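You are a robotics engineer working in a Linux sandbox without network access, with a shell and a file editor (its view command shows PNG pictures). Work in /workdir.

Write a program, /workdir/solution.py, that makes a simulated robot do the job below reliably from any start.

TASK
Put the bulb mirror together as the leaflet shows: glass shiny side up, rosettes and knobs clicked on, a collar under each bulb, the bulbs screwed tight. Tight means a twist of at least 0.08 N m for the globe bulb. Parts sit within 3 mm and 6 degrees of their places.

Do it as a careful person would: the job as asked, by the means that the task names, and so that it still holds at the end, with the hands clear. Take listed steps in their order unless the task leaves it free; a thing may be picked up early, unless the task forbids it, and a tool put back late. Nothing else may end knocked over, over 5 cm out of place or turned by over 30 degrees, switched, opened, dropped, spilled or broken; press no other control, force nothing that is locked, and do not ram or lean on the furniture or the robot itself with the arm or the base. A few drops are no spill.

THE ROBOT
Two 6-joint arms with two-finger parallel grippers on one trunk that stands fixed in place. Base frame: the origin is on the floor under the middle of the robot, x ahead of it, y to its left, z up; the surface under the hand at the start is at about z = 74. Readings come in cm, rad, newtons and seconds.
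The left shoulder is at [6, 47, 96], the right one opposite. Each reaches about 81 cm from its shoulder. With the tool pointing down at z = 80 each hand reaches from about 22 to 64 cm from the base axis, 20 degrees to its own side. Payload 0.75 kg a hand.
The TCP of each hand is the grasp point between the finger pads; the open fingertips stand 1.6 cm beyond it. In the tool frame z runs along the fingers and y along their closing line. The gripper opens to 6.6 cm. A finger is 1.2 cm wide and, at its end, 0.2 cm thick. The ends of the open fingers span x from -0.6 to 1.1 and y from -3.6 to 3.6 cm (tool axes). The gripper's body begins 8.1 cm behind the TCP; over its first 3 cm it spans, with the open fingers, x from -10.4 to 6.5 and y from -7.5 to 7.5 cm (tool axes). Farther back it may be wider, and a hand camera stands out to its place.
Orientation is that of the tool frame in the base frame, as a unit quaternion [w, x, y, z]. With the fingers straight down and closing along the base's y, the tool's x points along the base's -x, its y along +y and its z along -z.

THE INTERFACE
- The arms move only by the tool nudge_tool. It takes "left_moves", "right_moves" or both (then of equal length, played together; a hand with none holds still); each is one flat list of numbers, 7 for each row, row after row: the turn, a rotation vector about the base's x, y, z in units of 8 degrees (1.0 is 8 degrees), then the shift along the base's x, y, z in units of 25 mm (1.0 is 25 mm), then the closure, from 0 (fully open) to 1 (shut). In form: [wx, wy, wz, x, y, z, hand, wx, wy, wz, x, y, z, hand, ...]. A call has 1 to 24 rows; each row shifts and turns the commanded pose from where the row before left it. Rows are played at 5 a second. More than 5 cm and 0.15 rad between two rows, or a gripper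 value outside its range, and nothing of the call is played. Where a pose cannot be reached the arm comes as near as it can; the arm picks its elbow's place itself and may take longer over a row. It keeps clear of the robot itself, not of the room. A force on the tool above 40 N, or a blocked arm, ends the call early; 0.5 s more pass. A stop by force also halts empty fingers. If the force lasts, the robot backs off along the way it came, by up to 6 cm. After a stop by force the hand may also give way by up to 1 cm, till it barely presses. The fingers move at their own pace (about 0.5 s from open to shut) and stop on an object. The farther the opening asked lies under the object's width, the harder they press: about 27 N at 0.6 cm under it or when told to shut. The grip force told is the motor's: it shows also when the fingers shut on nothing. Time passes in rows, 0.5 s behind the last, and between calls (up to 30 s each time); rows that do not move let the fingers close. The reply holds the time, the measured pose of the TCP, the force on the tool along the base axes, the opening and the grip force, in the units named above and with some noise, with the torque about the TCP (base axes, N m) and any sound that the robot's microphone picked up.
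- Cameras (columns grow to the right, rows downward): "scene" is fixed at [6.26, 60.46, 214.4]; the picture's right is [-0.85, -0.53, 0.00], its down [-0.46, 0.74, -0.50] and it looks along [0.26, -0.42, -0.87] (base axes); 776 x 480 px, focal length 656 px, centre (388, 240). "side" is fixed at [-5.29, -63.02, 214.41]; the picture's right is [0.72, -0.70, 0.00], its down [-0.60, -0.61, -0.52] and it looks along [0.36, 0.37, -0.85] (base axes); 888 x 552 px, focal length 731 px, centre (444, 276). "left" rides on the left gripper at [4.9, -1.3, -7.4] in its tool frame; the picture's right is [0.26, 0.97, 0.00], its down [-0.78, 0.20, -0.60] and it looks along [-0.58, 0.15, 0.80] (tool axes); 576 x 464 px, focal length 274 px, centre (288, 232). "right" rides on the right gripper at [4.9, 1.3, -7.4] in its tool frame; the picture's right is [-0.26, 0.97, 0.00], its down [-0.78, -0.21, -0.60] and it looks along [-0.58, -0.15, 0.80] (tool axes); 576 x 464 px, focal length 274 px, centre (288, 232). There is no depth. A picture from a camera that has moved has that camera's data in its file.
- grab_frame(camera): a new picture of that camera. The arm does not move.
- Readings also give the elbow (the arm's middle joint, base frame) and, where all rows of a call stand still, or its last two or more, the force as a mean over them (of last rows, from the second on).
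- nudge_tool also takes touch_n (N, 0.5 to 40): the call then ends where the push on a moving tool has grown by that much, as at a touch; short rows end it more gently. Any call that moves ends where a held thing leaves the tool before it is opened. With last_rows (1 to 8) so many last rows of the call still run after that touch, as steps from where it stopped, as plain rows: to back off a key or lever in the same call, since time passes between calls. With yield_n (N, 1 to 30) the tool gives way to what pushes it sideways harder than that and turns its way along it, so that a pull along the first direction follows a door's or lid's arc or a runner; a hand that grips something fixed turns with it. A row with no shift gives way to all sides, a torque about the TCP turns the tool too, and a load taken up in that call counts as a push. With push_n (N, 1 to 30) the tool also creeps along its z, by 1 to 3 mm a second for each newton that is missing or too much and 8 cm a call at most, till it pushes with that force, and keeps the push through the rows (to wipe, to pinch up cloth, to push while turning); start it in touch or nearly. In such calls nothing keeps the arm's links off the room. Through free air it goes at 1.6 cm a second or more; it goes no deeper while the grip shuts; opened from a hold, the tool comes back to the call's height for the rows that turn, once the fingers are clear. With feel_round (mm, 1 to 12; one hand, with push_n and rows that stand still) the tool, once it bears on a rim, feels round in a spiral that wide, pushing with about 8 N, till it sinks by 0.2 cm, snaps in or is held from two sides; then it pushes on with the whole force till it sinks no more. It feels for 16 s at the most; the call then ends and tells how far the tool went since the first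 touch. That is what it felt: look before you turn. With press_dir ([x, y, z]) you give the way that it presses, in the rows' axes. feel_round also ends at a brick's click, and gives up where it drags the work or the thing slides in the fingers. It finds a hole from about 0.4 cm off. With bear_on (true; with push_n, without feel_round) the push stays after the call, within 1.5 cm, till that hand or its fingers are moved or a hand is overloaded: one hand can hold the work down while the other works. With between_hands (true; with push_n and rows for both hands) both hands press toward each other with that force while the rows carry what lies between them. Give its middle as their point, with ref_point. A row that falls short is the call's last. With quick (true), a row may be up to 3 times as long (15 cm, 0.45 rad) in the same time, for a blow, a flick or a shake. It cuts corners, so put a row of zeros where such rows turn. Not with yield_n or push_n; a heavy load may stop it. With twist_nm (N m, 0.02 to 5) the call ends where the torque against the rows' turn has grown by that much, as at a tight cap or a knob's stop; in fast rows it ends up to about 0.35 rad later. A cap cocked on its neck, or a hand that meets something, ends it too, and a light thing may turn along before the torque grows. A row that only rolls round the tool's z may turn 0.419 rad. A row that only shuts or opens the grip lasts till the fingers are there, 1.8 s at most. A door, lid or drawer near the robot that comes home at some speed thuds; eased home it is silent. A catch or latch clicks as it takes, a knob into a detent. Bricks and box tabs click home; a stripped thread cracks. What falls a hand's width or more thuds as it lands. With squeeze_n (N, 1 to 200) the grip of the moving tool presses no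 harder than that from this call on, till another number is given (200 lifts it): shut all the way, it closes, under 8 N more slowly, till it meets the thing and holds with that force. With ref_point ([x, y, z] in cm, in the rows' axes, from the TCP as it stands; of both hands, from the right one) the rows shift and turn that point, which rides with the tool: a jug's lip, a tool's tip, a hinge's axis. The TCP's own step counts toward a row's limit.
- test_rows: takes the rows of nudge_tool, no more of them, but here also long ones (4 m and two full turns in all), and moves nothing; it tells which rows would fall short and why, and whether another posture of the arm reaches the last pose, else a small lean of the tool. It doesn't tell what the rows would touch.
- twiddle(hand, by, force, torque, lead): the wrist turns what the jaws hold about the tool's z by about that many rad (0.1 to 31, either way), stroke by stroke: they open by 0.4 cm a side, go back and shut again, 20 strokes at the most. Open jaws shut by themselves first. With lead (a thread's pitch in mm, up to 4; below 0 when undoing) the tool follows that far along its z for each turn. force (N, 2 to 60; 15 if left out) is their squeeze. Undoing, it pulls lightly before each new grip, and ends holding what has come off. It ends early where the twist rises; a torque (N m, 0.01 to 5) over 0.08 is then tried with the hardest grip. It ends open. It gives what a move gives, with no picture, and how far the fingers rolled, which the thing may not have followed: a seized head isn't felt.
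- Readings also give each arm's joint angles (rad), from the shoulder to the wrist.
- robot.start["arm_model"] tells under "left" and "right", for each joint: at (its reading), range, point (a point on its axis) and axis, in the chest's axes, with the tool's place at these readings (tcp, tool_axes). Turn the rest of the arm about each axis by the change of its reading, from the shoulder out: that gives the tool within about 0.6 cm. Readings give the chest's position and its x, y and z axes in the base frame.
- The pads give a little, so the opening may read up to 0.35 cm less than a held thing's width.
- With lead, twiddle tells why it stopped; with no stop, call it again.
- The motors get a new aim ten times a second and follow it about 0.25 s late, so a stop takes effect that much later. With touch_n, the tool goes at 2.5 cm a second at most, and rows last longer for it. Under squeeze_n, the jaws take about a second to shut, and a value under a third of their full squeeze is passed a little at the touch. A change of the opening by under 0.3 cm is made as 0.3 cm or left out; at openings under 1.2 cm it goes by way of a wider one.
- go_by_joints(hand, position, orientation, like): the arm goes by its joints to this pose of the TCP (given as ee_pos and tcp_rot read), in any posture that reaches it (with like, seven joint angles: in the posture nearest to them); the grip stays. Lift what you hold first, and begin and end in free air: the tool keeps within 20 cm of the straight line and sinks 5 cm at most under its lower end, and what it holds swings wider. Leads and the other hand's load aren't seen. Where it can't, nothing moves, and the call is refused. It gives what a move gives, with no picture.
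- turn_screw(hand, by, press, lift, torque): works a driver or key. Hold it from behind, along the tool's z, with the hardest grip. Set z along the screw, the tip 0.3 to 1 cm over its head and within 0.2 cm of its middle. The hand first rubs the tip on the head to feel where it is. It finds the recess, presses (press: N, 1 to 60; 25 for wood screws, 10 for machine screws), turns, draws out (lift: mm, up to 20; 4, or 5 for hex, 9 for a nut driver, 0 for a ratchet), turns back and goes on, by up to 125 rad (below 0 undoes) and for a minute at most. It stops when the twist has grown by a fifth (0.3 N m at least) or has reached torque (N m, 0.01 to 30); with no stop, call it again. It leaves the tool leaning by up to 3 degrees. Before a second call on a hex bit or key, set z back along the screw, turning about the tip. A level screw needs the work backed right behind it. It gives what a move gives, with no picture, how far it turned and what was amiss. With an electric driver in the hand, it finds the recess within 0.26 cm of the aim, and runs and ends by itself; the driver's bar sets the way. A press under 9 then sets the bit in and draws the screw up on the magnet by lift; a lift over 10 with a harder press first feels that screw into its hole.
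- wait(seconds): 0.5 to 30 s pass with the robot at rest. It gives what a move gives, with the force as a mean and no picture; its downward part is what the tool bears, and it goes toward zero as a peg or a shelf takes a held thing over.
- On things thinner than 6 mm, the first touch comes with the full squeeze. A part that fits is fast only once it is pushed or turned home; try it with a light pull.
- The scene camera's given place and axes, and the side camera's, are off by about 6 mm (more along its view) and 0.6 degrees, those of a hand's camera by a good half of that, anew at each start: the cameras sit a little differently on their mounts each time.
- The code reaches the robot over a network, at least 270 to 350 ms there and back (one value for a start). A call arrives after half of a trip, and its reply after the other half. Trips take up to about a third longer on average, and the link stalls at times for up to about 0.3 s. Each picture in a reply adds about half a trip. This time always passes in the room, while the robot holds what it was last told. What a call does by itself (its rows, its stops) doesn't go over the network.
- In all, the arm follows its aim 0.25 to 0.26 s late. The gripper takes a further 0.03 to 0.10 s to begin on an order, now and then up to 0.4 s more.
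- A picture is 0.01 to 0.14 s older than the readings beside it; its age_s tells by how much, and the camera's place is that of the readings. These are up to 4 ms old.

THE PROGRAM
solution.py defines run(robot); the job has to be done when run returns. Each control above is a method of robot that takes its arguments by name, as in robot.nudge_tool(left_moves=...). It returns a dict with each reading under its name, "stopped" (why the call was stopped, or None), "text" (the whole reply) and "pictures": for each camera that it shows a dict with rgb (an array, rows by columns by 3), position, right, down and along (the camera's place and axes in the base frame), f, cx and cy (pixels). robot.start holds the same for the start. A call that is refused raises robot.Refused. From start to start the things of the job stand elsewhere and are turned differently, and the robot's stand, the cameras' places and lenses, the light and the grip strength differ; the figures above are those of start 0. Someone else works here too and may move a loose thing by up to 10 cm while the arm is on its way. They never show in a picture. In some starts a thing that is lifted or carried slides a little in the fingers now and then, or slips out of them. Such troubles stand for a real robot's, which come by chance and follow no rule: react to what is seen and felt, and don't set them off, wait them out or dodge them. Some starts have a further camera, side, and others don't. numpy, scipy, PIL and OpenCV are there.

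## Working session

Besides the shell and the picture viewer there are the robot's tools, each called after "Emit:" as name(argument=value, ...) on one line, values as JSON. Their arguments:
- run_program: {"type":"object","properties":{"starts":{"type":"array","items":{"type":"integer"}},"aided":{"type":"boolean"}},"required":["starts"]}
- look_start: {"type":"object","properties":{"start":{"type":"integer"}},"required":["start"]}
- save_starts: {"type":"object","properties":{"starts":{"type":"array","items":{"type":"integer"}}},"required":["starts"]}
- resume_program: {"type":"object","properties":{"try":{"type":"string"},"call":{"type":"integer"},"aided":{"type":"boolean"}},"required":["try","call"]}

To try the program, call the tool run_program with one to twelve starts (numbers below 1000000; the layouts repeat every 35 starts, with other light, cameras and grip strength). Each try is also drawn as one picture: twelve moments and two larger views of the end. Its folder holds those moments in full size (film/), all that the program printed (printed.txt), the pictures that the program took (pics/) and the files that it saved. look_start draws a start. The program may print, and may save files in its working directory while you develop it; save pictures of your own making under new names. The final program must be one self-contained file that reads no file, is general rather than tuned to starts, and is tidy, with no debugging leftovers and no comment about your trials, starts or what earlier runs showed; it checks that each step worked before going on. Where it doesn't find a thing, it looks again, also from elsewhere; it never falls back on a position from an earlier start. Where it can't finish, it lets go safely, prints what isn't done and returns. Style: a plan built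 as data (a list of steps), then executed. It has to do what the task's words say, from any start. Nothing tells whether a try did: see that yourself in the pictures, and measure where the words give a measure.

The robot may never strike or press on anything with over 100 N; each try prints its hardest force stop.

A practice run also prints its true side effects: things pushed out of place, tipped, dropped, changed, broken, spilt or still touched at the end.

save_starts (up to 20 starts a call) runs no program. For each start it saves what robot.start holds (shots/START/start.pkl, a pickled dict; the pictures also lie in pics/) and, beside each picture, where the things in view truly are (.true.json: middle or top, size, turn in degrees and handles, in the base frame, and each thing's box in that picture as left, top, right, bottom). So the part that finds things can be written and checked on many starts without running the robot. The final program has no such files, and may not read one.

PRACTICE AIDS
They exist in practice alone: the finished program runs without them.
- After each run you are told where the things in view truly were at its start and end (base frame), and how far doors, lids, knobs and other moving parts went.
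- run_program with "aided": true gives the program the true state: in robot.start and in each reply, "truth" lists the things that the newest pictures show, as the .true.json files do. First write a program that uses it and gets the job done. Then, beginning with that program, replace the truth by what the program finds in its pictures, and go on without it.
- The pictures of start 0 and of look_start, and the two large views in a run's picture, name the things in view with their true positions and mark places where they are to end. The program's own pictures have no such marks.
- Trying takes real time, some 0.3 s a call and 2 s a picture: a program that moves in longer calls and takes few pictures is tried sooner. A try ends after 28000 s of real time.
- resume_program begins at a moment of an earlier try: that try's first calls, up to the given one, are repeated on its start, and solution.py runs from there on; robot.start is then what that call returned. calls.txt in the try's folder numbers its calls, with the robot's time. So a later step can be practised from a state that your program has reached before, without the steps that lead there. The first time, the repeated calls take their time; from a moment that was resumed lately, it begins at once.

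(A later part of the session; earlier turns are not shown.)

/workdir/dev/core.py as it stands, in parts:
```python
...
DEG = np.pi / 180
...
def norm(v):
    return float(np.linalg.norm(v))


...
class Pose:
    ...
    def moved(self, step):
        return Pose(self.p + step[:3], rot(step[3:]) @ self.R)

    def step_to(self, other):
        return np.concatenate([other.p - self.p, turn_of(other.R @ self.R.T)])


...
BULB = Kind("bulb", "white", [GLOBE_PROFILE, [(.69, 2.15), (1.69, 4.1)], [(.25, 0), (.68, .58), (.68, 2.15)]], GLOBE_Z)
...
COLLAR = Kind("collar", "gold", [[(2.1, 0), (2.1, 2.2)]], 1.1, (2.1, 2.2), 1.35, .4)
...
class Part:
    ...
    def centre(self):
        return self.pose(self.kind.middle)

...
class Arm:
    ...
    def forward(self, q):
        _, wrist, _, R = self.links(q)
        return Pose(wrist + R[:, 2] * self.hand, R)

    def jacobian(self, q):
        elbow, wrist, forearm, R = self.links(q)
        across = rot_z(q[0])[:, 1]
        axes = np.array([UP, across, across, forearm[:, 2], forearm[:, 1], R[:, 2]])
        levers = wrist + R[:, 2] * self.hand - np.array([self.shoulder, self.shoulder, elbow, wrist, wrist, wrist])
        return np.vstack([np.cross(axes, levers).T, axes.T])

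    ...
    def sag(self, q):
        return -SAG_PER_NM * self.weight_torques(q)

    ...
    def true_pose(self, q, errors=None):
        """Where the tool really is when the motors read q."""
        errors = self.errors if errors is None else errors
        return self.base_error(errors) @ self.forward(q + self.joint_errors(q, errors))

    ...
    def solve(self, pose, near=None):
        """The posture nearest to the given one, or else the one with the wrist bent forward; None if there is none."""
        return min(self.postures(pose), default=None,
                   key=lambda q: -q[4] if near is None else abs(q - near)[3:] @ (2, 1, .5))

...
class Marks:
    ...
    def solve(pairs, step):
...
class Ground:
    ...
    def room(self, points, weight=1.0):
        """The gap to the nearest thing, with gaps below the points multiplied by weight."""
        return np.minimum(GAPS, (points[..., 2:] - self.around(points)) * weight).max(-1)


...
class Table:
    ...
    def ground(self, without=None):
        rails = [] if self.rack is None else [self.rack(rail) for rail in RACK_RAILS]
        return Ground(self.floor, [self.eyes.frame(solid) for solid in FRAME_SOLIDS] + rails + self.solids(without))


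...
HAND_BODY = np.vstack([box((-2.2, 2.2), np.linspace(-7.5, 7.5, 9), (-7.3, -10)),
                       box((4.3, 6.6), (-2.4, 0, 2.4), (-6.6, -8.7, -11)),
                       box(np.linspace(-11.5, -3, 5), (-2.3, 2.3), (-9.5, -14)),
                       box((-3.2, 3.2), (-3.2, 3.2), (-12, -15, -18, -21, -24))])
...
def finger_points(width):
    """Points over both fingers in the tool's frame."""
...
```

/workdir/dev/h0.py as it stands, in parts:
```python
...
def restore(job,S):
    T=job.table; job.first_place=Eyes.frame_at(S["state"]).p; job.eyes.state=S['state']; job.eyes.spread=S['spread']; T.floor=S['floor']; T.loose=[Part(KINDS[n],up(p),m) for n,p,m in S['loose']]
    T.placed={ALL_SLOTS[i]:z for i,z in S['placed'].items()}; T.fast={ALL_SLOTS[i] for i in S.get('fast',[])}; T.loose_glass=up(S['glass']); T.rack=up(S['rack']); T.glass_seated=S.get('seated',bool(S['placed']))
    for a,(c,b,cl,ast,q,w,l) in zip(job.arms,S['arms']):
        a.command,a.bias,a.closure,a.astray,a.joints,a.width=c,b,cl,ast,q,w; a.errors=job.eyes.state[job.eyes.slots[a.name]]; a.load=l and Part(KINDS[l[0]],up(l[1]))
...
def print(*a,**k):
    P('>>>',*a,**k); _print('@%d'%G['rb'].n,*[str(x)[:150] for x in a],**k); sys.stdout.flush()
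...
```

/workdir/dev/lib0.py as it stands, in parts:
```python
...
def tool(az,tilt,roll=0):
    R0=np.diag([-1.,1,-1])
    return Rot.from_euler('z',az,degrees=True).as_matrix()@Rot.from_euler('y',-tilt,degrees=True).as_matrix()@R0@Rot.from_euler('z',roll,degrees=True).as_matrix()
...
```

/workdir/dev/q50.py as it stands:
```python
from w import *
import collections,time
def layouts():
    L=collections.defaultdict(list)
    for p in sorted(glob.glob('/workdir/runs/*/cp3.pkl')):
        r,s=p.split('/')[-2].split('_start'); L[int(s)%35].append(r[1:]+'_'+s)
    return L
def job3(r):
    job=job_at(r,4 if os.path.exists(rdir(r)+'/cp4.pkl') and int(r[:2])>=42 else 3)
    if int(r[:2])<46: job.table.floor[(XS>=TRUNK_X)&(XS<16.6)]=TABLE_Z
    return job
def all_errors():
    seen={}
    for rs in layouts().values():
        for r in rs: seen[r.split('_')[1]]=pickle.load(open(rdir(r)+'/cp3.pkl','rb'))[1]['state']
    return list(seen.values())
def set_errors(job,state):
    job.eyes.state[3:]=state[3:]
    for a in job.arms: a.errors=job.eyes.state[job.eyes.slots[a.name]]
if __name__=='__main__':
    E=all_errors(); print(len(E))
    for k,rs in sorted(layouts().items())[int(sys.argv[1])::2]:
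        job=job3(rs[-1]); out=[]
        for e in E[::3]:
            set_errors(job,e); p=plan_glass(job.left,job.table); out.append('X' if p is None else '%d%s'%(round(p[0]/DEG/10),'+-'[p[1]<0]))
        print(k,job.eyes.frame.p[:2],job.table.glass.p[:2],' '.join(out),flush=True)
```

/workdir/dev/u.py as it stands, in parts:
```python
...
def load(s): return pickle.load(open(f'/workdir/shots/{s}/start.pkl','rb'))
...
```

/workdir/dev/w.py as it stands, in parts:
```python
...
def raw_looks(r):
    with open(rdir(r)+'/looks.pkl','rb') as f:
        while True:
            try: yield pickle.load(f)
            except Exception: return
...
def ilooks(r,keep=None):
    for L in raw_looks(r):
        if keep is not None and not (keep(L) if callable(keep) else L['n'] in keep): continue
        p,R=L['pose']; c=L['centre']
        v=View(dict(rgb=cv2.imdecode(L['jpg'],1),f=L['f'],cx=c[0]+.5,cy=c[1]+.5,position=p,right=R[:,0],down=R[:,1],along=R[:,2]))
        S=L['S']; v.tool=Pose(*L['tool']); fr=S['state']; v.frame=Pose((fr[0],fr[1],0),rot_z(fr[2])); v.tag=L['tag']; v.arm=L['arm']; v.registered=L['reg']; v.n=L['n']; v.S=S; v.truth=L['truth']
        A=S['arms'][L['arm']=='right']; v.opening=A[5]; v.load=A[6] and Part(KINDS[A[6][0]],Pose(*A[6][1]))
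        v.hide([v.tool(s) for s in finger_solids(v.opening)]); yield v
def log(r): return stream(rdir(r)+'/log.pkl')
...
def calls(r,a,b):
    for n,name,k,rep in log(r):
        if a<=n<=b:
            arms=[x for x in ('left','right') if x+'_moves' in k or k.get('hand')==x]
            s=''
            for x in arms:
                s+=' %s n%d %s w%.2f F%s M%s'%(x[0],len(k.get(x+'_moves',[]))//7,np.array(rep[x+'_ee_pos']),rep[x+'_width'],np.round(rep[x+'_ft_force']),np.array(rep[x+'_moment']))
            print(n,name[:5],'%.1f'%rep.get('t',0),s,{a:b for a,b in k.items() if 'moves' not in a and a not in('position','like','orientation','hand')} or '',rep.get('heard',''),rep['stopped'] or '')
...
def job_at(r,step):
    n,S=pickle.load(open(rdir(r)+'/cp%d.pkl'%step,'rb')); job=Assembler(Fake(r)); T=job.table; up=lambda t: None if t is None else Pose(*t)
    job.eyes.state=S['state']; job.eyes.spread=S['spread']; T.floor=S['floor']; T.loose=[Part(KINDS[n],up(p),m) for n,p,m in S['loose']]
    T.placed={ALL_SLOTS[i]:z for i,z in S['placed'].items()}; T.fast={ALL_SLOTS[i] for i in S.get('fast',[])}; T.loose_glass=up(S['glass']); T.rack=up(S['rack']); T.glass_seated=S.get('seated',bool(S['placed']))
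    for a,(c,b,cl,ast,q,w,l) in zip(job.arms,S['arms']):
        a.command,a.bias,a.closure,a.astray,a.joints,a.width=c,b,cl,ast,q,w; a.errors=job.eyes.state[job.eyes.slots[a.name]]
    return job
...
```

Emit:
run_program(starts=[108,143,178,213,221,232,238,239,240,234,227,236], aided=true)

```text
start 108: the program ran to its end; ended at 818 s after 378 calls; force stops 0; side effects: none; picture: runs/048_start108/film.png
truly, at the start (base frame, cm): bulb mirror frame middle [47.6, 8.7, 76.8], turned -91.0 degrees; square looking glass middle [56.9, 41.7, 76.8], turned -90.0 degrees; bulb collar middle [45.8, -15.9, 75.9], turned -90.0 degrees; bulb collar middle [45.8, -22.5, 75.9], turned -90.0 degrees; bulb collar middle [45.8, -29.1, 75.9], turned -90.0 degrees; bulb collar middle [35.2, -14.0, 75.9], turned 41.0 degrees; bulb collar middle [38.8, -22.5, 75.9], turned -90.0 degrees; bulb collar middle [33.7, -32.0, 75.6], turned 130.0 degrees; globe bulb middle [61.8, -15.9, 78.6], turned -90.0 degrees; globe bulb middle [72.1, -12.8, 75.7], turned -22.0 degrees; globe bulb middle [66.5, -34.9, 75.7], turned -61.0 degrees; globe bulb middle [54.8, -15.9, 78.6], turned -90.0 degrees; globe bulb middle [51.2, -21.0, 76.5], turned 116.0 degrees; globe bulb middle [44.2, -34.4, 75.7], turned 122.0 degrees; corner rosette middle [43.8, 49.7, 75.5], turned -90.0 degrees; corner rosette middle [43.8, 44.4, 75.5], turned -90.0 degrees
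truly, at the end (base frame, cm): bulb mirror frame middle [47.5, 8.7, 76.8], turned -92.0 degrees; square looking glass middle [56.9, 41.7, 76.8], turned -90.0 degrees; bulb collar middle [45.8, -15.9, 75.9], turned -90.0 degrees; bulb collar middle [45.8, -22.5, 75.9], turned -90.0 degrees; bulb collar middle [45.8, -29.1, 75.9], turned -90.0 degrees; bulb collar middle [35.2, -14.0, 75.9], turned 41.0 degrees; bulb collar middle [38.8, -22.5, 75.9], turned -90.0 degrees; bulb collar middle [33.7, -32.0, 75.6], turned 130.0 degrees; globe bulb middle [58.0, -6.4, 82.2], turned -90.0 degrees; globe bulb middle [41.1, -5.9, 82.2], turned 179.0 degrees; globe bulb middle [41.9, 23.7, 82.2], turned 62.0 degrees; globe bulb middle [58.9, 23.2, 82.2], turned 50.0 degrees; globe bulb middle [50.4, 23.4, 82.2], turned 83.0 degrees; globe bulb middle [49.6, -6.1, 82.2], turned 0.0 degrees; corner rosette middle [43.8, 49.7, 75.5], turned -90.0 degrees; corner rosette middle [43.8, 44.4, 75.5], turned -90.0 degrees
@285 set the bulb at (-6.0, -14.8): no bulb is within reach
@378 left [] cpu 169

start 143: the program ran to its end; ended at 811 s after 392 calls; force stops 0; side effects: none; picture: runs/048_start143/film.png
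truly, at the start (base frame, cm): bulb mirror frame middle [47.6, 8.6, 76.8], turned -91.0 degrees; square looking glass middle [56.9, 41.7, 76.8], turned -90.0 degrees; bulb collar middle [45.8, -15.9, 75.9], turned -90.0 degrees; bulb collar middle [45.8, -22.5, 75.9], turned -90.0 degrees; bulb collar middle [45.8, -29.1, 75.9], turned -90.0 degrees; bulb collar middle [35.2, -14.0, 75.9], turned 41.0 degrees; bulb collar middle [38.8, -22.5, 75.9], turned -90.0 degrees; bulb collar middle [33.7, -32.0, 75.6], turned 130.0 degrees; globe bulb middle [61.8, -15.9, 78.6], turned -90.0 degrees; globe bulb middle [72.1, -12.9, 75.7], turned -22.0 degrees; globe bulb middle [66.4, -34.9, 75.7], turned -61.0 degrees; globe bulb middle [54.8, -15.9, 78.6], turned -90.0 degrees; globe bulb middle [51.2, -21.0, 76.5], turned 116.0 degrees; globe bulb middle [44.2, -34.4, 75.7], turned 122.0 degrees; corner rosette middle [43.8, 49.7, 75.5], turned -90.0 degrees; corner rosette middle [43.8, 44.4, 75.5], turned -90.0 degrees
truly, at the end (base frame, cm): bulb mirror frame middle [47.6, 8.7, 76.8], turned -91.0 degrees; square looking glass middle [56.9, 41.7, 76.8], turned -90.0 degrees; bulb collar middle [45.8, -15.9, 75.9], turned -90.0 degrees; bulb collar middle [45.8, -22.5, 75.9], turned -90.0 degrees; bulb collar middle [45.8, -29.1, 75.9], turned -90.0 degrees; bulb collar middle [35.2, -14.0, 75.9], turned 41.0 degrees; bulb collar middle [38.8, -22.5, 75.9], turned -90.0 degrees; bulb collar middle [33.7, -32.0, 75.6], turned 130.0 degrees; globe bulb middle [58.3, -6.3, 82.2], turned -90.0 degrees; globe bulb middle [41.3, -6.0, 82.2], turned 177.0 degrees; globe bulb middle [41.9, 23.6, 82.2], turned 69.0 degrees; globe bulb middle [58.9, 23.3, 82.2], turned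 49.0 degrees; globe bulb middle [50.4, 23.4, 82.2], turned -89.0 degrees; globe bulb middle [49.8, -6.1, 82.2], turned 2.0 degrees; corner rosette middle [43.8, 49.7, 75.5], turned -90.0 degrees; corner rosette middle [43.8, 44.4, 75.5], turned -90.0 degrees
@297 set the bulb at (-6.0, -14.8): no bulb is within reach
@392 left [] cpu 165

start 178: the program ran to its end; ended at 824 s after 386 calls; force stops 0; side effects: none; picture: runs/048_start178/film.png
truly, at the start (base frame, cm): bulb mirror frame middle [47.6, 8.6, 76.8], turned -91.0 degrees; square looking glass middle [56.9, 41.7, 76.8], turned -90.0 degrees; bulb collar middle [45.8, -15.9, 75.9], turned -90.0 degrees; bulb collar middle [45.8, -22.5, 75.9], turned -90.0 degrees; bulb collar middle [45.8, -29.1, 75.9], turned -90.0 degrees; bulb collar middle [35.2, -14.0, 75.9], turned 41.0 degrees; bulb collar middle [38.8, -22.5, 75.9], turned -90.0 degrees; bulb collar middle [33.7, -32.0, 75.6], turned 130.0 degrees; globe bulb middle [61.8, -15.9, 78.6], turned -90.0 degrees; globe bulb middle [72.1, -12.9, 75.7], turned -22.0 degrees; globe bulb middle [66.4, -34.9, 75.7], turned -61.0 degrees; globe bulb middle [54.8, -15.9, 78.6], turned -90.0 degrees; globe bulb middle [51.2, -21.0, 76.5], turned 116.0 degrees; globe bulb middle [44.2, -34.4, 75.7], turned 122.0 degrees; corner rosette middle [43.8, 49.7, 75.5], turned -90.0 degrees; corner rosette middle [43.8, 44.4, 75.5], turned -90.0 degrees
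truly, at the end (base frame, cm): bulb mirror frame middle [47.6, 8.7, 76.8], turned -91.0 degrees; square looking glass middle [56.9, 41.7, 76.8], turned -90.0 degrees; bulb collar middle [45.8, -15.9, 75.9], turned -90.0 degrees; bulb collar middle [45.8, -22.5, 75.9], turned -90.0 degrees; bulb collar middle [45.8, -29.1, 75.9], turned -90.0 degrees; bulb collar middle [35.2, -14.0, 75.9], turned 41.0 degrees; bulb collar middle [38.8, -22.5, 75.9], turned -90.0 degrees; bulb collar middle [33.7, -32.0, 75.6], turned 130.0 degrees; globe bulb middle [58.2, -6.4, 82.2], turned -91.0 degrees; globe bulb middle [41.2, -6.0, 82.2], turned 147.0 degrees; globe bulb middle [41.9, 23.6, 82.2], turned -50.0 degrees; globe bulb middle [58.9, 23.2, 82.2], turned -1.0 degrees; globe bulb middle [50.4, 23.4, 82.2], turned -89.0 degrees; globe bulb middle [49.7, -6.2, 82.2], turned -3.0 degrees; corner rosette middle [43.8, 49.7, 75.5], turned -90.0 degrees; corner rosette middle [43.8, 44.4, 75.5], turned -90.0 degrees
@289 set the bulb at (-6.0, -14.8): no bulb is within reach
@386 left [] cpu 180

start 213: the program ran to its end; ended at 1082 s after 487 calls; force stops 0; side effects: none; picture: runs/048_start213/film.png
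truly, at the start (base frame, cm): bulb mirror frame middle [47.6, 8.7, 76.8], turned -91.0 degrees; square looking glass middle [56.9, 41.7, 76.8], turned -90.0 degrees; bulb collar middle [45.8, -15.9, 75.9], turned -90.0 degrees; bulb collar middle [45.8, -22.5, 75.9], turned -90.0 degrees; bulb collar middle [45.8, -29.1, 75.9], turned -90.0 degrees; bulb collar middle [35.2, -14.0, 75.9], turned 41.0 degrees; bulb collar middle [38.8, -22.5, 75.9], turned -90.0 degrees; bulb collar middle [33.7, -32.0, 75.6], turned 130.0 degrees; globe bulb middle [61.8, -15.9, 78.6], turned -90.0 degrees; globe bulb middle [72.1, -12.8, 75.7], turned -22.0 degrees; globe bulb middle [66.5, -34.9, 75.7], turned -61.0 degrees; globe bulb middle [54.8, -15.9, 78.6], turned -90.0 degrees; globe bulb middle [51.2, -21.0, 76.5], turned 116.0 degrees; globe bulb middle [44.2, -34.4, 75.7], turned 122.0 degrees; corner rosette middle [43.8, 49.7, 75.5], turned -90.0 degrees; corner rosette middle [43.8, 44.4, 75.5], turned -90.0 degrees
truly, at the end (base frame, cm): bulb mirror frame middle [47.6, 8.7, 76.8], turned -91.0 degrees; square looking glass middle [56.9, 41.7, 76.8], turned -90.0 degrees; bulb collar middle [45.8, -15.9, 75.9], turned -90.0 degrees; bulb collar middle [45.7, -22.5, 75.9], turned -90.0 degrees; bulb collar middle [45.8, -29.1, 75.9], turned -90.0 degrees; bulb collar middle [35.2, -14.0, 75.9], turned 41.0 degrees; bulb collar middle [38.8, -22.5, 75.9], turned -90.0 degrees; bulb collar middle [33.7, -32.0, 75.6], turned 130.0 degrees; globe bulb middle [58.3, -6.4, 82.2], turned -90.0 degrees; globe bulb middle [41.3, -6.0, 82.2], turned 80.0 degrees; globe bulb middle [41.9, 23.6, 82.2], turned -143.0 degrees; globe bulb middle [58.9, 23.2, 82.2], turned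 49.0 degrees; globe bulb middle [50.4, 23.4, 82.2], turned 95.0 degrees; globe bulb middle [49.8, -6.2, 82.2], turned 39.0 degrees; corner rosette middle [43.8, 49.7, 75.5], turned -90.0 degrees; corner rosette middle [43.8, 44.4, 75.5], turned -90.0 degrees
@295 set the bulb at (-6.0, -14.8): no bulb is within reach
@362 sits_in no
@378 sits_in no
@399 set the bulb at (-6.0, -14.8): the bulb is not at its place
@487 left [] cpu 209

start 221: the program ran to its end; ended at 752 s after 376 calls; force stops 0; side effects: none; picture: runs/048_start221/film.png
truly, at the start (base frame, cm): bulb mirror frame middle [55.0, 4.3, 76.8], turned -90.0 degrees; square looking glass middle [60.5, 36.3, 76.8], turned -90.0 degrees; bulb collar middle [48.7, -22.4, 75.9], turned 91.0 degrees; bulb collar middle [50.0, -28.1, 75.9], turned -88.0 degrees; bulb collar middle [50.3, -34.7, 75.9], turned -88.0 degrees; bulb collar middle [42.8, -21.8, 75.9], turned -88.0 degrees; bulb collar middle [43.0, -28.4, 75.9], turned -88.0 degrees; bulb collar middle [41.8, -34.4, 75.9], turned 6.0 degrees; globe bulb middle [64.3, -31.5, 77.1], turned 129.0 degrees; globe bulb middle [73.5, -20.9, 75.7], turned 162.0 degrees; globe bulb middle [77.2, -31.8, 75.7], turned -44.0 degrees; globe bulb middle [58.8, -21.2, 78.6], turned -88.0 degrees; globe bulb middle [59.0, -27.8, 78.6], turned -88.0 degrees; globe bulb middle [59.3, -34.4, 78.6], turned -88.0 degrees; corner rosette middle [46.1, 44.8, 75.5], turned -9.0 degrees; corner rosette middle [47.4, 38.9, 75.5], turned -90.0 degrees
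truly, at the end (base frame, cm): bulb mirror frame middle [53.2, 3.5, 76.8], turned -97.0 degrees; square looking glass middle [60.5, 36.3, 76.8], turned -90.0 degrees; bulb collar middle [48.7, -22.4, 75.9], turned 91.0 degrees; bulb collar middle [50.0, -28.1, 75.9], turned -88.0 degrees; bulb collar middle [50.3, -34.7, 75.9], turned -88.0 degrees; bulb collar middle [42.8, -21.8, 75.9], turned -88.0 degrees; bulb collar middle [43.0, -28.4, 75.9], turned -88.0 degrees; bulb collar middle [41.8, -34.4, 75.9], turned 6.0 degrees; globe bulb middle [45.5, -10.5, 82.2], turned -68.0 degrees; globe bulb middle [48.9, 18.9, 82.2], turned -149.0 degrees; globe bulb middle [54.0, -11.5, 82.2], turned -161.0 degrees; globe bulb middle [65.8, 17.0, 82.2], turned 41.0 degrees; globe bulb middle [57.4, 17.9, 82.2], turned 62.0 degrees; globe bulb middle [62.4, -12.4, 82.2], turned -109.0 degrees; corner rosette middle [46.1, 44.8, 75.5], turned -9.0 degrees; corner rosette middle [47.4, 38.9, 75.5], turned -90.0 degrees
@321 set the bulb at (-6.0, -14.8): no bulb is within reach
@376 left [] cpu 134

start 232: the program ran to its end; ended at 693 s after 346 calls; force stops 0; side effects: none; picture: runs/048_start232/film.png
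truly, at the start (base frame, cm): bulb mirror frame middle [48.2, 9.7, 76.8], turned -92.0 degrees; square looking glass middle [58.3, 42.6, 76.8], turned -87.0 degrees; bulb collar middle [45.6, -14.8, 75.9], turned -90.0 degrees; bulb collar middle [45.6, -21.4, 75.9], turned -90.0 degrees; bulb collar middle [45.6, -28.0, 75.9], turned -90.0 degrees; bulb collar middle [35.3, -14.0, 75.9], turned -112.0 degrees; bulb collar middle [38.6, -21.4, 75.9], turned -90.0 degrees; bulb collar middle [38.9, -30.3, 75.9], turned -84.0 degrees; globe bulb middle [66.8, -16.1, 75.7], turned -98.0 degrees; globe bulb middle [71.9, -31.9, 75.7], turned 14.0 degrees; globe bulb middle [74.4, -20.4, 75.7], turned -60.0 degrees; globe bulb middle [54.6, -14.8, 78.6], turned -90.0 degrees; globe bulb middle [54.6, -21.4, 78.6], turned -90.0 degrees; globe bulb middle [52.1, -35.6, 75.7], turned 128.0 degrees; corner rosette middle [36.4, 48.9, 75.3], turned 11.0 degrees; corner rosette middle [45.1, 44.5, 75.5], turned -87.0 degrees
truly, at the end (base frame, cm): bulb mirror frame middle [48.0, 9.9, 76.8], turned -92.0 degrees; square looking glass middle [58.3, 42.6, 76.8], turned -87.0 degrees; bulb collar middle [45.6, -14.8, 75.9], turned -90.0 degrees; bulb collar middle [45.6, -21.4, 75.9], turned -90.0 degrees; bulb collar middle [45.6, -28.0, 75.9], turned -90.0 degrees; bulb collar middle [35.3, -14.0, 75.9], turned -112.0 degrees; bulb collar middle [38.6, -21.4, 75.9], turned -90.0 degrees; bulb collar middle [38.9, -30.3, 75.9], turned -84.0 degrees; globe bulb middle [42.6, 24.9, 82.2], turned -129.0 degrees; globe bulb middle [49.9, -5.0, 82.2], turned -139.0 degrees; globe bulb middle [41.4, -4.7, 82.2], turned 165.0 degrees; globe bulb middle [58.4, -5.4, 82.2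], turned -53.0 degrees; globe bulb middle [59.5, 24.2, 82.2], turned -20.0 degrees; globe bulb middle [51.1, 24.5, 82.2], turned 41.0 degrees; corner rosette middle [36.4, 48.9, 75.3], turned 11.0 degrees; corner rosette middle [45.1, 44.5, 75.5], turned -87.0 degrees
@298 set the bulb at (-6.0, -14.8): the bulb cannot be set down as it is held
@346 left [] cpu 105

start 238: the program ran to its end; ended at 733 s after 371 calls; force stops 0; side effects: none; picture: runs/048_start238/film.png
truly, at the start (base frame, cm): bulb mirror frame middle [51.6, 0.2, 76.8], turned -88.0 degrees; square looking glass middle [54.6, 31.4, 76.8], turned -92.0 degrees; bulb collar middle [44.7, -24.5, 75.9], turned -157.0 degrees; bulb collar middle [45.8, -32.5, 75.9], turned -90.0 degrees; bulb collar middle [47.3, -41.3, 75.9], turned 91.0 degrees; bulb collar middle [38.8, -25.9, 75.9], turned -90.0 degrees; bulb collar middle [38.8, -32.5, 75.9], turned -90.0 degrees; bulb collar middle [39.9, -41.6, 75.9], turned -65.0 degrees; globe bulb middle [71.5, -21.8, 75.7], turned 161.0 degrees; globe bulb middle [70.8, -29.2, 75.7], turned -130.0 degrees; globe bulb middle [68.4, -39.9, 75.7], turned -111.0 degrees; globe bulb middle [54.8, -25.9, 78.6], turned -90.0 degrees; globe bulb middle [54.8, -32.5, 78.6], turned -90.0 degrees; globe bulb middle [55.2, -49.4, 75.7], turned -160.0 degrees; corner rosette middle [37.7, 40.4, 75.5], turned 175.0 degrees; corner rosette middle [42.4, 39.9, 75.5], turned -98.0 degrees
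truly, at the end (base frame, cm): bulb mirror frame middle [51.5, 0.3, 76.8], turned -88.0 degrees; square looking glass middle [54.6, 31.4, 76.8], turned -92.0 degrees; bulb collar middle [44.7, -24.5, 75.9], turned -157.0 degrees; bulb collar middle [45.8, -32.5, 75.9], turned -90.0 degrees; bulb collar middle [47.3, -41.3, 75.9], turned 91.0 degrees; bulb collar middle [38.8, -25.9, 75.9], turned -90.0 degrees; bulb collar middle [38.8, -32.5, 75.9], turned -90.0 degrees; bulb collar middle [39.9, -41.6, 75.9], turned -65.0 degrees; globe bulb middle [46.0, -14.7, 82.2], turned 43.0 degrees; globe bulb middle [54.5, -14.4, 82.2], turned -119.0 degrees; globe bulb middle [53.6, 15.2, 82.2], turned -90.0 degrees; globe bulb middle [63.0, -14.1, 82.2], turned -120.0 degrees; globe bulb middle [62.1, 15.4, 82.2], turned 170.0 degrees; globe bulb middle [45.1, 14.9, 82.2], turned 37.0 degrees; corner rosette middle [37.7, 40.4, 75.5], turned 175.0 degrees; corner rosette middle [42.4, 39.9, 75.5], turned -98.0 degrees
@371 left [] cpu 121

start 239: the program ran to its end; ended at 865 s after 404 calls; force stops 0; side effects: none; picture: runs/048_start239/film.png
truly, at the start (base frame, cm): bulb mirror frame middle [54.9, 9.9, 76.8], turned -86.0 degrees; square looking glass middle [60.8, 41.7, 76.8], turned -91.0 degrees; bulb collar middle [52.4, -14.8, 75.9], turned 130.0 degrees; bulb collar middle [50.8, -22.5, 75.9], turned -90.0 degrees; bulb collar middle [52.7, -33.5, 75.6], turned 134.0 degrees; bulb collar middle [45.8, -13.9, 75.9], turned -99.0 degrees; bulb collar middle [41.6, -20.7, 75.9], turned -161.0 degrees; bulb collar middle [39.9, -30.1, 75.9], turned 41.0 degrees; globe bulb middle [66.8, -15.9, 78.6], turned -90.0 degrees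; globe bulb middle [68.9, -35.2, 75.7], turned 4.0 degrees; globe bulb middle [77.1, -29.9, 75.7], turned -73.0 degrees; globe bulb middle [59.8, -15.9, 78.6], turned -90.0 degrees; globe bulb middle [59.8, -22.5, 78.6], turned -90.0 degrees; globe bulb middle [59.8, -29.1, 78.6], turned -90.0 degrees; corner rosette middle [47.8, 49.8, 75.5], turned -91.0 degrees; corner rosette middle [47.7, 44.5, 75.5], turned -91.0 degrees
truly, at the end (base frame, cm): bulb mirror frame middle [51.4, 8.2, 76.8], turned -98.0 degrees; square looking glass middle [60.8, 41.7, 76.8], turned -91.0 degrees; bulb collar middle [52.4, -14.8, 75.9], turned 130.0 degrees; bulb collar middle [50.8, -22.5, 75.9], turned -90.0 degrees; bulb collar middle [52.7, -33.5, 75.6], turned 134.0 degrees; bulb collar middle [45.8, -13.9, 75.9], turned -99.0 degrees; bulb collar middle [41.6, -20.7, 75.9], turned -161.0 degrees; bulb collar middle [39.9, -30.1, 75.9], turned 41.0 degrees; globe bulb middle [47.5, 23.6, 82.2], turned -111.0 degrees; globe bulb middle [51.8, -6.8, 82.2], turned 158.0 degrees; globe bulb middle [43.4, -5.7, 82.2], turned -169.0 degrees; globe bulb middle [64.4, 21.3, 82.2], turned -22.0 degrees; globe bulb middle [55.9, 22.5, 82.2], turned -19.0 degrees; globe bulb middle [60.2, -8.0, 82.2], turned -112.0 degrees; corner rosette middle [47.8, 49.8, 75.5], turned -91.0 degrees; corner rosette middle [47.7, 44.5, 75.5], turned -91.0 degrees
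@278 set the bulb at (-6.0, 14.8): no bulb is within reach
@404 left [] cpu 152

start 240: the program ran to its end; ended at 856 s after 407 calls; force stops 0; side effects: none; picture: runs/048_start240/film.png
truly, at the start (base frame, cm): bulb mirror frame middle [45.2, 4.9, 76.8], turned -90.0 degrees; square looking glass middle [50.5, 36.3, 76.8], turned -90.0 degrees; bulb collar middle [43.5, -19.2, 75.9], turned -94.0 degrees; bulb collar middle [40.8, -27.5, 75.9], turned -90.0 degrees; bulb collar middle [35.9, -19.7, 75.9], turned 70.0 degrees; bulb collar middle [28.9, -21.6, 75.8], turned 75.0 degrees; bulb collar middle [32.1, -28.5, 75.9], turned -119.0 degrees; bulb collar middle [28.8, -34.7, 75.7], turned 177.0 degrees; globe bulb middle [65.0, -16.4, 75.7], turned 48.0 degrees; globe bulb middle [63.8, -22.9, 75.7], turned 92.0 degrees; globe bulb middle [68.1, -35.6, 75.7], turned 64.0 degrees; globe bulb middle [49.8, -20.9, 78.6], turned -90.0 degrees; globe bulb middle [49.8, -27.5, 78.6], turned -90.0 degrees; globe bulb middle [57.0, -41.7, 75.7], turned 158.0 degrees; corner rosette middle [37.4, 44.2, 75.5], turned -90.0 degrees; corner rosette middle [28.9, 44.3, 75.3], turned 111.0 degrees
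truly, at the end (base frame, cm): bulb mirror frame middle [44.9, 5.2, 76.8], turned -91.0 degrees; square looking glass middle [50.5, 36.3, 76.8], turned -90.0 degrees; bulb collar middle [43.5, -19.2, 75.9], turned -94.0 degrees; bulb collar middle [40.8, -27.5, 75.9], turned -90.0 degrees; bulb collar middle [35.9, -19.7, 75.9], turned 70.0 degrees; bulb collar middle [28.9, -21.6, 75.8], turned 75.0 degrees; bulb collar middle [32.1, -28.5, 75.9], turned -119.0 degrees; bulb collar middle [28.8, -34.7, 75.7], turned 177.0 degrees; globe bulb middle [38.5, -9.4, 82.2], turned 37.0 degrees; globe bulb middle [47.7, 20.0, 82.2], turned -53.0 degrees; globe bulb middle [47.0, -9.6, 82.2], turned -116.0 degrees; globe bulb middle [56.2, 19.8, 82.2], turned 28.0 degrees; globe bulb middle [55.5, -9.8, 82.2], turned -21.0 degrees; globe bulb middle [39.2, 20.2, 82.2], turned 4.0 degrees; corner rosette middle [37.4, 44.2, 75.5], turned -90.0 degrees; corner rosette middle [28.9, 44.3, 75.3], turned 111.0 degrees
@280 set the bulb at (-6.0, -14.8): no bulb is within reach
@327 set the bulb at (-6.0, -14.8): stopped in row 8 (right hand): the held thing left the tool; the commanded pose is now the measured one
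@407 left [] cpu 170

start 234: the program ran to its end; ended at 694 s after 329 calls; force stops 0; side effects: none; picture: runs/048_start234/film.png
truly, at the start (base frame, cm): bulb mirror frame middle [43.5, 4.8, 76.8], turned -88.0 degrees; square looking glass middle [50.5, 36.3, 76.8], turned -90.0 degrees; bulb collar middle [43.6, -19.6, 75.9], turned 111.0 degrees; bulb collar middle [40.8, -27.5, 75.9], turned -90.0 degrees; bulb collar middle [40.8, -34.1, 75.9], turned -90.0 degrees; bulb collar middle [37.6, -19.4, 75.9], turned 93.0 degrees; bulb collar middle [33.8, -27.5, 75.9], turned -90.0 degrees; bulb collar middle [28.6, -33.9, 75.7], turned -153.0 degrees; globe bulb middle [69.7, -26.9, 75.7], turned -26.0 degrees; globe bulb middle [58.1, -15.4, 75.7], turned 91.0 degrees; globe bulb middle [63.4, -27.1, 75.7], turned -1.0 degrees; globe bulb middle [49.8, -20.9, 78.6], turned -90.0 degrees; globe bulb middle [44.8, -28.4, 76.5], turned 162.0 degrees; globe bulb middle [51.9, -43.1, 75.7], turned -98.0 degrees; corner rosette middle [29.9, 38.4, 75.5], turned -153.0 degrees; corner rosette middle [38.9, 45.6, 75.5], turned 114.0 degrees
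truly, at the end (base frame, cm): bulb mirror frame middle [43.6, 4.8, 76.8], turned -88.0 degrees; square looking glass middle [50.5, 36.3, 76.8], turned -90.0 degrees; bulb collar middle [43.6, -19.6, 75.9], turned 111.0 degrees; bulb collar middle [41.5, -27.8, 75.9], turned -92.0 degrees; bulb collar middle [40.8, -34.1, 75.9], turned -90.0 degrees; bulb collar middle [37.6, -19.4, 75.9], turned 93.0 degrees; bulb collar middle [33.8, -27.5, 75.9], turned -90.0 degrees; bulb collar middle [28.6, -33.9, 75.7], turned -153.0 degrees; globe bulb middle [38.1, -10.2, 82.2], turned 154.0 degrees; globe bulb middle [37.1, 19.4, 82.2], turned 82.0 degrees; globe bulb middle [46.6, -9.9, 82.2], turned -55.0 degrees; globe bulb middle [54.1, 19.9, 82.2], turned 71.0 degrees; globe bulb middle [55.1, -9.6, 82.2], turned -22.0 degrees; globe bulb middle [45.6, 19.7, 82.2], turned -173.0 degrees; corner rosette middle [29.9, 38.4, 75.5], turned -153.0 degrees; corner rosette middle [38.9, 45.6, 75.5], turned 114.0 degrees
@279 set the bulb at (-6.0, -14.8): no bulb is within reach
@329 left [] cpu 130

start 227: the program ran to its end; ended at 803 s after 377 calls; force stops 0; side effects: none; picture: runs/048_start227/film.png
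truly, at the start (base frame, cm): bulb mirror frame middle [42.4, -2.5, 76.8], turned -90.0 degrees; square looking glass middle [50.5, 31.3, 76.8], turned -90.0 degrees; bulb collar middle [40.8, -25.9, 75.9], turned -90.0 degrees; bulb collar middle [40.8, -32.5, 75.9], turned -90.0 degrees; bulb collar middle [40.8, -39.1, 75.9], turned -90.0 degrees; bulb collar middle [30.2, -26.0, 75.9], turned 170.0 degrees; bulb collar middle [33.3, -35.1, 75.9], turned -49.0 degrees; bulb collar middle [34.7, -43.4, 75.7], turned 5.0 degrees; globe bulb middle [66.1, -31.3, 75.7], turned 118.0 degrees; globe bulb middle [56.8, -32.5, 78.6], turned -90.0 degrees; globe bulb middle [66.8, -23.8, 75.7], turned 19.0 degrees; globe bulb middle [49.8, -25.9, 78.6], turned -90.0 degrees; globe bulb middle [49.8, -32.5, 78.6], turned -90.0 degrees; globe bulb middle [46.7, -44.0, 76.0], turned -160.0 degrees; corner rosette middle [32.9, 40.7, 75.5], turned -68.0 degrees; corner rosette middle [37.4, 34.0, 75.5], turned -90.0 degrees
truly, at the end (base frame, cm): bulb mirror frame middle [42.3, -2.5, 76.8], turned -90.0 degrees; square looking glass middle [50.5, 31.3, 76.8], turned -90.0 degrees; bulb collar middle [38.4, -32.2, 75.9], turned -71.0 degrees; bulb collar middle [40.4, -35.7, 75.9], turned -107.0 degrees; bulb collar middle [38.9, -40.5, 75.9], turned -91.0 degrees; bulb collar middle [28.7, -27.2, 75.9], turned 168.0 degrees; bulb collar middle [31.4, -36.4, 75.9], turned -50.0 degrees; bulb collar middle [33.0, -45.3, 75.6], turned 14.0 degrees; globe bulb middle [36.4, 12.3, 82.2], turned -134.0 degrees; globe bulb middle [53.4, 12.2, 82.2], turned -100.0 degrees; globe bulb middle [36.2, -17.3, 82.2], turned -36.0 degrees; globe bulb middle [53.3, -17.4, 82.1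], turned -140.0 degrees; globe bulb middle [44.9, 12.3, 82.2], turned -141.0 degrees; globe bulb middle [48.3, -13.0, 78.9], turned 40.0 degrees; corner rosette middle [32.9, 40.7, 75.5], turned -68.0 degrees; corner rosette middle [37.4, 34.0, 75.5], turned -90.0 degrees
@266 set the bulb at (-6.0, -14.8): no bulb is within reach
@377 left [] cpu 141

start 236: the program ran to its end; ended at 726 s after 353 calls; force stops 0; side effects: none; picture: runs/048_start236/film.png
truly, at the start (base frame, cm): bulb mirror frame middle [46.4, 3.7, 76.8], turned -95.0 degrees; square looking glass middle [57.0, 36.3, 76.8], turned -90.0 degrees; bulb collar middle [45.8, -20.9, 75.9], turned -90.0 degrees; bulb collar middle [45.8, -27.5, 75.9], turned -90.0 degrees; bulb collar middle [45.8, -34.1, 75.9], turned -90.0 degrees; bulb collar middle [38.8, -20.9, 75.9], turned -90.0 degrees; bulb collar middle [40.0, -27.8, 75.9], turned 99.0 degrees; bulb collar middle [35.8, -38.4, 75.7], turned -85.0 degrees; globe bulb middle [75.6, -32.9, 75.7], turned -18.0 degrees; globe bulb middle [70.9, -21.3, 75.7], turned 115.0 degrees; globe bulb middle [62.7, -38.8, 76.0], turned 25.0 degrees; globe bulb middle [54.8, -20.9, 78.6], turned -90.0 degrees; globe bulb middle [54.8, -27.5, 78.6], turned -90.0 degrees; globe bulb middle [55.2, -44.5, 75.7], turned -174.0 degrees; corner rosette middle [43.9, 44.2, 75.5], turned -90.0 degrees; corner rosette middle [38.1, 40.3, 75.5], turned 173.0 degrees
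truly, at the end (base frame, cm): bulb mirror frame middle [46.0, 4.0, 76.8], turned -97.0 degrees; square looking glass middle [57.0, 36.3, 76.8], turned -90.0 degrees; bulb collar middle [45.8, -20.9, 75.9], turned -90.0 degrees; bulb collar middle [45.8, -27.5, 75.9], turned -90.0 degrees; bulb collar middle [45.8, -34.1, 75.9], turned -90.0 degrees; bulb collar middle [38.8, -20.9, 75.9], turned -90.0 degrees; bulb collar middle [40.0, -27.8, 75.9], turned 99.0 degrees; bulb collar middle [35.8, -38.4, 75.7], turned -85.0 degrees; globe bulb middle [46.7, -11.0, 82.2], turned 162.0 degrees; globe bulb middle [41.7, 19.4, 82.2], turned -126.0 degrees; globe bulb middle [50.2, 18.4, 82.2], turned -136.0 degrees; globe bulb middle [55.1, -12.0, 82.2], turned -62.0 degrees; globe bulb middle [58.6, 17.4, 82.2], turned -91.0 degrees; globe bulb middle [38.3, -10.0, 82.2], turned 49.0 degrees; corner rosette middle [43.9, 44.2, 75.5], turned -90.0 degrees; corner rosette middle [38.1, 40.3, 75.5], turned 173.0 degrees
@353 left [] cpu 122
```

```bash
cd /workdir/runs; for s in 227; do echo == $s; sed -n '/^#29/,$p' 048_start$s/detail.txt | cut -c1-200 | grep -v "regs"; done; for s in 108 143 178 213 221 232 238 239 240 234 236; do echo == $s; grep -A1 "ROLLED" 048_start$s/detail.txt | cut -c1-150 ; done
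```

```text
== 227
#29 call 215 t 436 set the bulb at (-6.0, 14.8)
  hop right [ 66.7 -32.6  76.4] t71 a-62 m0.78 lean 72 tw 10 open 5.7 -> [ 38.9 -31.2  75.3] cost 4.8 @215
   m0.79   again [-0.3  0.7  0.7] 1  truth[-1  0  3] t71
   load 0.55 [ 0.17 -0.05  0.23] lean 73 y 9   truth[1 0 1] t71
   load 0.52 [ 0.18 -0.03  0.22] lean 74 y 10   truth[ 2 -1  2] t72
  closer bulb [ 34.5 -28.6  77.1] t71 a150 m0.77 -> [ 34.3 -28.7  77.3] t71 a151 m0.88
  hop right [ 34.3 -28.7  77.3] t71 a151 m0.88 lean 32 tw 0 open 5.7 -> goal cost 0.5 @235
   m0.83   again [0.8 0.5 0.2] 0  truth[ 0 -1  3] t71
   load 0.75 [ 0.17 -0.03  0.26] lean 32 y 1   truth[ 1 -1  1] t72
   load 0.75 [ 0.16 -0.03  0.28] lean 32 y 1 reg  truth[-1 -1  0] t0
   load 0.79 [ 0.15 -0.04  0.29] lean 32 y 1 reg  truth[ 0 -1  0] t0
   in h[ 0  0 12]  d[ 1 -1  9]  c[0 3 7]  d[ 2  6 21]  h[ 1  2 16]  d[0 1 8]  c[1 1 4]  c[1 0 0]  F 4.6 
   load 0.65 [ 0.23 -0.03  0.16] lean 32 y 1 reg  truth[ 0 -1  0] t0
   at globe m0.76 [-0.7 -0.8  0.9] +
#31 call 266 t 533 set the bulb at (-6.0, -14.8)
  hop None @266
  hop None @266
>>> set the bulb at (-6.0, -14.8): no bulb is within reach
  closer bulb [ 64.8 -24.7  77. ] t73 a-147 m0.72 -> [ 65.4 -24.3  76.4] t71 a-161 m0.85
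  search bulb ['[ 65.4 -24.3  76.4] t71 a-161 m0.85']
#31 call 331 t 708 set the bulb at (-6.0, -14.8)
  hop None @331
  hop right [ 65.4 -24.3  76.4] t71 a-161 m0.85 lean -40 tw -5 open 6.6 -> [ 38.9 -31.2  75.3] cost 12.2 @331
   m0.95   again [-0.2 -0.2 -0. ] 0  truth[-1  0  2] t71
   snap before 336 w6.58 tool [0.21 0.11 1.03] z [ 0.42  0.4  -0.81] y [-0.05  0.9   0.42] q [ 0.26  0.91  1.23  0.63  0.52 -0.09] F None  truth[-1  0  2] t71
   snap after 338 w4.35 tool [ 0.34 -0.06  0.97] z [ 0.42  0.4  -0.81] y [-0.06  0.91  0.42] q [ 0.26  0.91  1.22  0.62  0.52 -0.09] F None  truth[-1  0  2] t71
   load 0.89 [ 0.32 -0.03  1.15] lean -40 y -5   truth[0 1 1] t73
   load 0.96 [ 0.36 -0.03  1.13] lean -40 y -5   truth[-2  0 -3] t85
  closer bulb [ 34.6 -28.7  77.1] t71 a150 m0.77 -> [ 34.6 -28.7  77.4] t99 a155 m0.82
  hop right [ 34.6 -28.7  77.4] t99 a155 m0.82 lean 56 tw 10 open 5.7 -> goal cost 2.8 @352
   m0.76   again [ 0.4  0.4 -0.3] 1  truth[-1  0  2] t100
   load 0.66 [ 0.28 -0.02  0.11] lean 56 y 10   truth[-1  0  2] t101
   load 0.69 [ 0.29 -0.04  0.17] lean 56 y 10 reg  truth[ 0 -1 -1] t2
   load 0.66 [ 0.29 -0.03  0.17] lean 56 y 10 reg  truth[ 0 -1  0] t2
   in h[ 2  0 17]  d[-1 -1  7]  c[0 0 2]  L[-1 -1 -1]  F 2.7 
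   load 0.62 [ 0.23 -0.04  0.19] lean 56 y 12 reg  truth[-1 -1  0] t0
   at globe m0.63 [-0.4 -1.2  0.2] -
#end call 374
>>> left [] cpu 141
== 108
  ROLLED [ 71.4 -18.2  76.4] t71 a-152 m0.77 @322
  closer bulb [ 71.4 -18.2  76.4] t71 a-152 m0.77 -> [ 71.8 -16.7  76.3] t69 a-153 m0.95
== 143
  ROLLED [ 71.4 -18.4  76.4] t71 a-152 m0.77 @335
  closer bulb [ 71.4 -18.4  76.4] t71 a-152 m0.77 -> [ 71.8 -17.   76.4] t67 a-151 m0.99
== 178
  ROLLED [ 71.5 -18.3  76.4] t71 a-152 m0.77 @334
  closer bulb [ 71.5 -18.3  76.4] t71 a-152 m0.77 -> [ 71.8 -16.9  76.4] t60 a-144 m0.99
== 213
  ROLLED [ 71.4 -18.3  76.5] t72 a-151 m0.77 @339
  closer bulb [ 71.4 -18.3  76.5] t72 a-151 m0.77 -> [ 71.7 -16.7  76.4] t61 a-144 m0.91
== 221
  ROLLED [ 73.6 -23.6  76.6] t69 a-38 m0.77 @252
  closer bulb [ 73.6 -23.6  76.6] t69 a-38 m0.77 -> [ 74.8 -21.7  76.5] t64 a-26 m0.78
== 232
== 238
== 239
  ROLLED [ 72.3 -31.3  76.4] t71 a158 m0.77 @274
  closer bulb [ 72.3 -31.3  76.4] t71 a158 m0.77 -> None
== 240
== 234
== 236
```

```bash
cd /workdir/dev; cat > q59.py <<'E'
from q50 import *
r=sys.argv[1]; prev={}
for n,c,k,rep in log(r):
    for t in rep.get('truth') or []:
        L=prev.setdefault(t['name'],[]); p=np.array(t['centre'])
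        if not any(norm(p-q)<.7 for q in L):
            if n>int(sys.argv[2]) and p[2]<83: print(n,t['name'][:12],p,t['tilt'],end=' | ')
            L.append(p)
print()
E
python3 q59.py 48_227 215; python3 -c "
from w import *
print([(v.n,v.arm[0],v.tool.p.round().tolist()) for v in ilooks('48_227',lambda L:L['n']>262)])"
```

```text
221 globe bulb [ 66.3 -31.3  78.8] 71 | 226 globe bulb [ 35.7 -29.5  77.3] 70 | 241 globe bulb [ 35.6 -29.6  79.5] 72 | 339 globe bulb [ 66.9 -23.8  78.6] 73 | 341 bulb collar [ 36.4 -30.6  75.9] 0 | 341 bulb collar [ 39.  -34.   75.9] 0 | 341 bulb collar [ 38.9 -40.5  75.9] 0 | 341 bulb collar [ 28.7 -27.2  75.9] 0 | 341 bulb collar [ 31.4 -36.4  75.9] 0 | 341 bulb collar [ 33.  -45.3  75.6] 14 | 341 globe bulb [ 48.3 -13.   78.9] 71 | 343 bulb collar [ 37.5 -31.6  75.9] 0 | 343 bulb collar [ 39.8 -34.9  75.9] 0 | 343 globe bulb [ 35.8 -29.3  78.1] 94 | 344 bulb collar [ 38.3 -32.2  75.9] 0 | 344 bulb collar [ 40.4 -35.7  75.9] 0 | 358 globe bulb [ 36.2 -29.2  80.4] 101 | 366 globe bulb [ 36.1 -17.4  82.9] 2 | 368 globe bulb [ 36.3 -17.3  82.2] 0 | 
[(266, 'r', [36.0, 11.0, 90.0]), (271, 'l', [31.0, 4.0, 93.0]), (274, 'r', [30.0, -9.0, 93.0]), (276, 'r', [29.0, -34.0, 92.0]), (278, 'r', [30.0, -37.0, 90.0]), (280, 'r', [44.0, -41.0, 93.0]), (282, 'r', [42.0, -39.0, 93.0]), (284, 'r', [54.0, -35.0, 92.0]), (286, 'r', [53.0, -38.0, 92.0]), (288, 'r', [54.0, -36.0, 92.0]), (291, 'r', [48.0, -51.0, 92.0]), (294, 'l', [30.0, 4.0, 93.0]), (296, 'l', [42.0, 12.0, 91.0]), (299, 'r', [30.0, -9.0, 93.0]), (301, 'r', [42.0, -17.0, 91.0]), (304, 'l', [23.0, 18.0, 92.0]), (306, 'l', [31.0, 42.0, 95.0]), (308, 'l', [51.0, 29.0, 93.0]), (311, 'r', [23.0, -23.0, 92.0]), (313, 'r', [29.0, -48.0, 95.0]), (315, 'r', [56.0, -40.0, 90.0]), (318, 'l', [28.0, 28.0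, 90.0]), (320, 'l', [31.0, 31.0, 88.0]), (322, 'l', [39.0, 27.0, 97.0]), (324, 'l', [42.0, 32.0, 93.0]), (326, 'l', [29.0, 30.0, 91.0]), (329, 'r', [59.0, -22.0, 85.0]), (331, 'r', [61.0, -28.0, 85.0]), (333, 'r', [64.0, -26.0, 84.0]), (340, 'r', [65.0, -25.0, 80.0]), (342, 'r', [34.0, -28.0, 81.0]), (348, 'r', [34.0, -27.0, 83.0]), (350, 'r', [31.0, -27.0, 86.0]), (352, 'r', [32.0, -32.0, 86.0]), (354, 'r', [34.0, -29.0, 84.0]), (359, 'r', [35.0, -28.0, 80.0]), (361, 'r', [36.0, -17.0, 88.0]), (363, 'r', [36.0, -17.0, 86.0]), (370, 'r', [36.0, -17.0, 84.0]), (374, 'r', [37.0, -20.0, 88.0])]
```

```bash
cd /workdir/dev; cat > q60.py <<'E'
from q50 import *
r='48_227'
calls(r,339,345)
Lk=[L for L in raw_looks(r) if L['n']==340][0]
job=job_at(r,31); restore(job,Lk['S']); arm=job.right
for n,c,k,rep in log(r):
    if n==341:
        print(rep['text'][:600]); rows=np.reshape(k['right_moves'],(-1,7)); cmd=arm.command.copy(); P=arm.forward(cmd); g=job.table.ground()
        pts=np.vstack([finger_points(arm.width),HAND_BODY,*arm.load.solids])
        for row in rows:
            P=P.moved(np.r_[row[3:6]*2.5,row[:3]*8*DEG])
            for _ in range(3): cmd=cmd+np.linalg.solve(arm.jacobian(cmd),arm.forward(cmd).step_to(P))
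            T=arm.true_pose(cmd-arm.sag(cmd)); R=g.room(T(pts)); print(T.p,cmd,R.min().round(1))
        print(rep['right_joint angles'])
print([(p.kind.name,p.centre.round().tolist()) for p in job.table.loose if p.kind in (COLLAR,BULB)])
E
python3 q60.py
```

```text
339 nudge 735.5  r n8 [ 65.38 -25.07  80.23] w4.35 F[ 6.  2. -3.] M[ 0.05  0.07 -0.01]   
340 grab_ 0.0  {'camera': 'right'}  
341 nudge 740.0  r n13 [ 34.01 -28.37  80.8 ] w4.35 F[ 2.  2. -2.] M[0.02 0.02 0.  ]   
342 grab_ 0.0  {'camera': 'right'}  
343 nudge 742.2  r n3 [ 34.05 -28.62  79.02] w4.35 F[-1.  1.  2.] M[-0.07  0.01 -0.01]   
344 nudge 743.4  r n2 [ 34.25 -28.79  78.04] w4.35 F[-4. -1.  8.] M[-0.07  0.09 -0.01]   
345 nudge 744.6  r n2 [ 34.27 -28.79  78.05] w4.35 F[-2.  0.  5.] M[-0.08  0.04 -0.06]   
t: 740.0
left_ee_pos: [25.02, 54.42, 104.83]
left_tcp_rot: [0.009, -0.013, 1.0, -0.022]
left_ft_force: [0.3, 0.9, 0.1]
left_moment: [0.0, 0.01, -0.01]
left_width: 6.6
left_gripper_force: 0.1
left_joint angles: [-0.417, -0.515, 0.0, 2.094, 0.047, 1.564, -0.391]
left_elbow: [-2.8, 43.09, 124.99]
right_ee_pos: [34.01, -28.37, 80.8]
right_tcp_rot: [0.231, 0.263, 0.924, -0.155]
right_ft_force: [1.6, 2.1, -2.1]
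right_moment: [0.02, 0.02, 0.0]
right_width: 4.35
right_gripper_force: 15.2
right_joint angles: [0.902, 0.367, 0.0, 2.14, -0.726, 0.902, 1.995]
right_elbow: [16.08, -34.21, 121.9]
right joint
[ 64.43 -23.86  80.47] [ 0.28  0.8   1.27  0.58  0.52 -0.04] -13.1
[ 60.99 -22.38  79.58] [0.34 0.76 1.35 0.47 0.55 0.13] 0.0
[ 57.43 -21.37  78.78] [0.39 0.72 1.42 0.36 0.58 0.31] -3.0
[ 53.84 -20.84  78.14] [0.44 0.68 1.5  0.24 0.62 0.49] -9.8
[ 50.31 -20.79  77.69] [0.5  0.64 1.58 0.12 0.65 0.68] -11.3
[ 46.94 -21.19  77.46] [ 0.56  0.6   1.66 -0.    0.69  0.87] -9.0
[ 43.84 -21.98  77.48] [ 0.62  0.56  1.74 -0.13  0.72  1.07] -8.4
[ 41.09 -23.06  77.74] [ 0.68  0.52  1.82 -0.26  0.76  1.26] -4.0
[ 38.75 -24.32  78.25] [ 0.74  0.47  1.9  -0.38  0.8   1.46] -3.2
[ 36.85 -25.64  78.97] [ 0.79  0.43  1.99 -0.5   0.83  1.65] -2.1
[ 35.35 -26.9   79.85] [ 0.85  0.39  2.06 -0.63  0.87  1.84] 0.5
[ 34.52 -27.7   80.55] [ 0.89  0.36  2.12 -0.71  0.89  1.96] 0.4
[ 34.22 -28.02  80.86] [ 0.9   0.35  2.14 -0.74  0.9   2.02] 0.8
[0.902, 0.367, 0.0, 2.14, -0.726, 0.902, 1.995]
[('collar', [35.0, -43.0, 76.0]), ('collar', [33.0, -35.0, 76.0]), ('collar', [41.0, -39.0, 76.0]), ('collar', [41.0, -32.0, 76.0]), ('collar', [30.0, -26.0, 76.0]), ('collar', [41.0, -26.0, 76.0])]
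```

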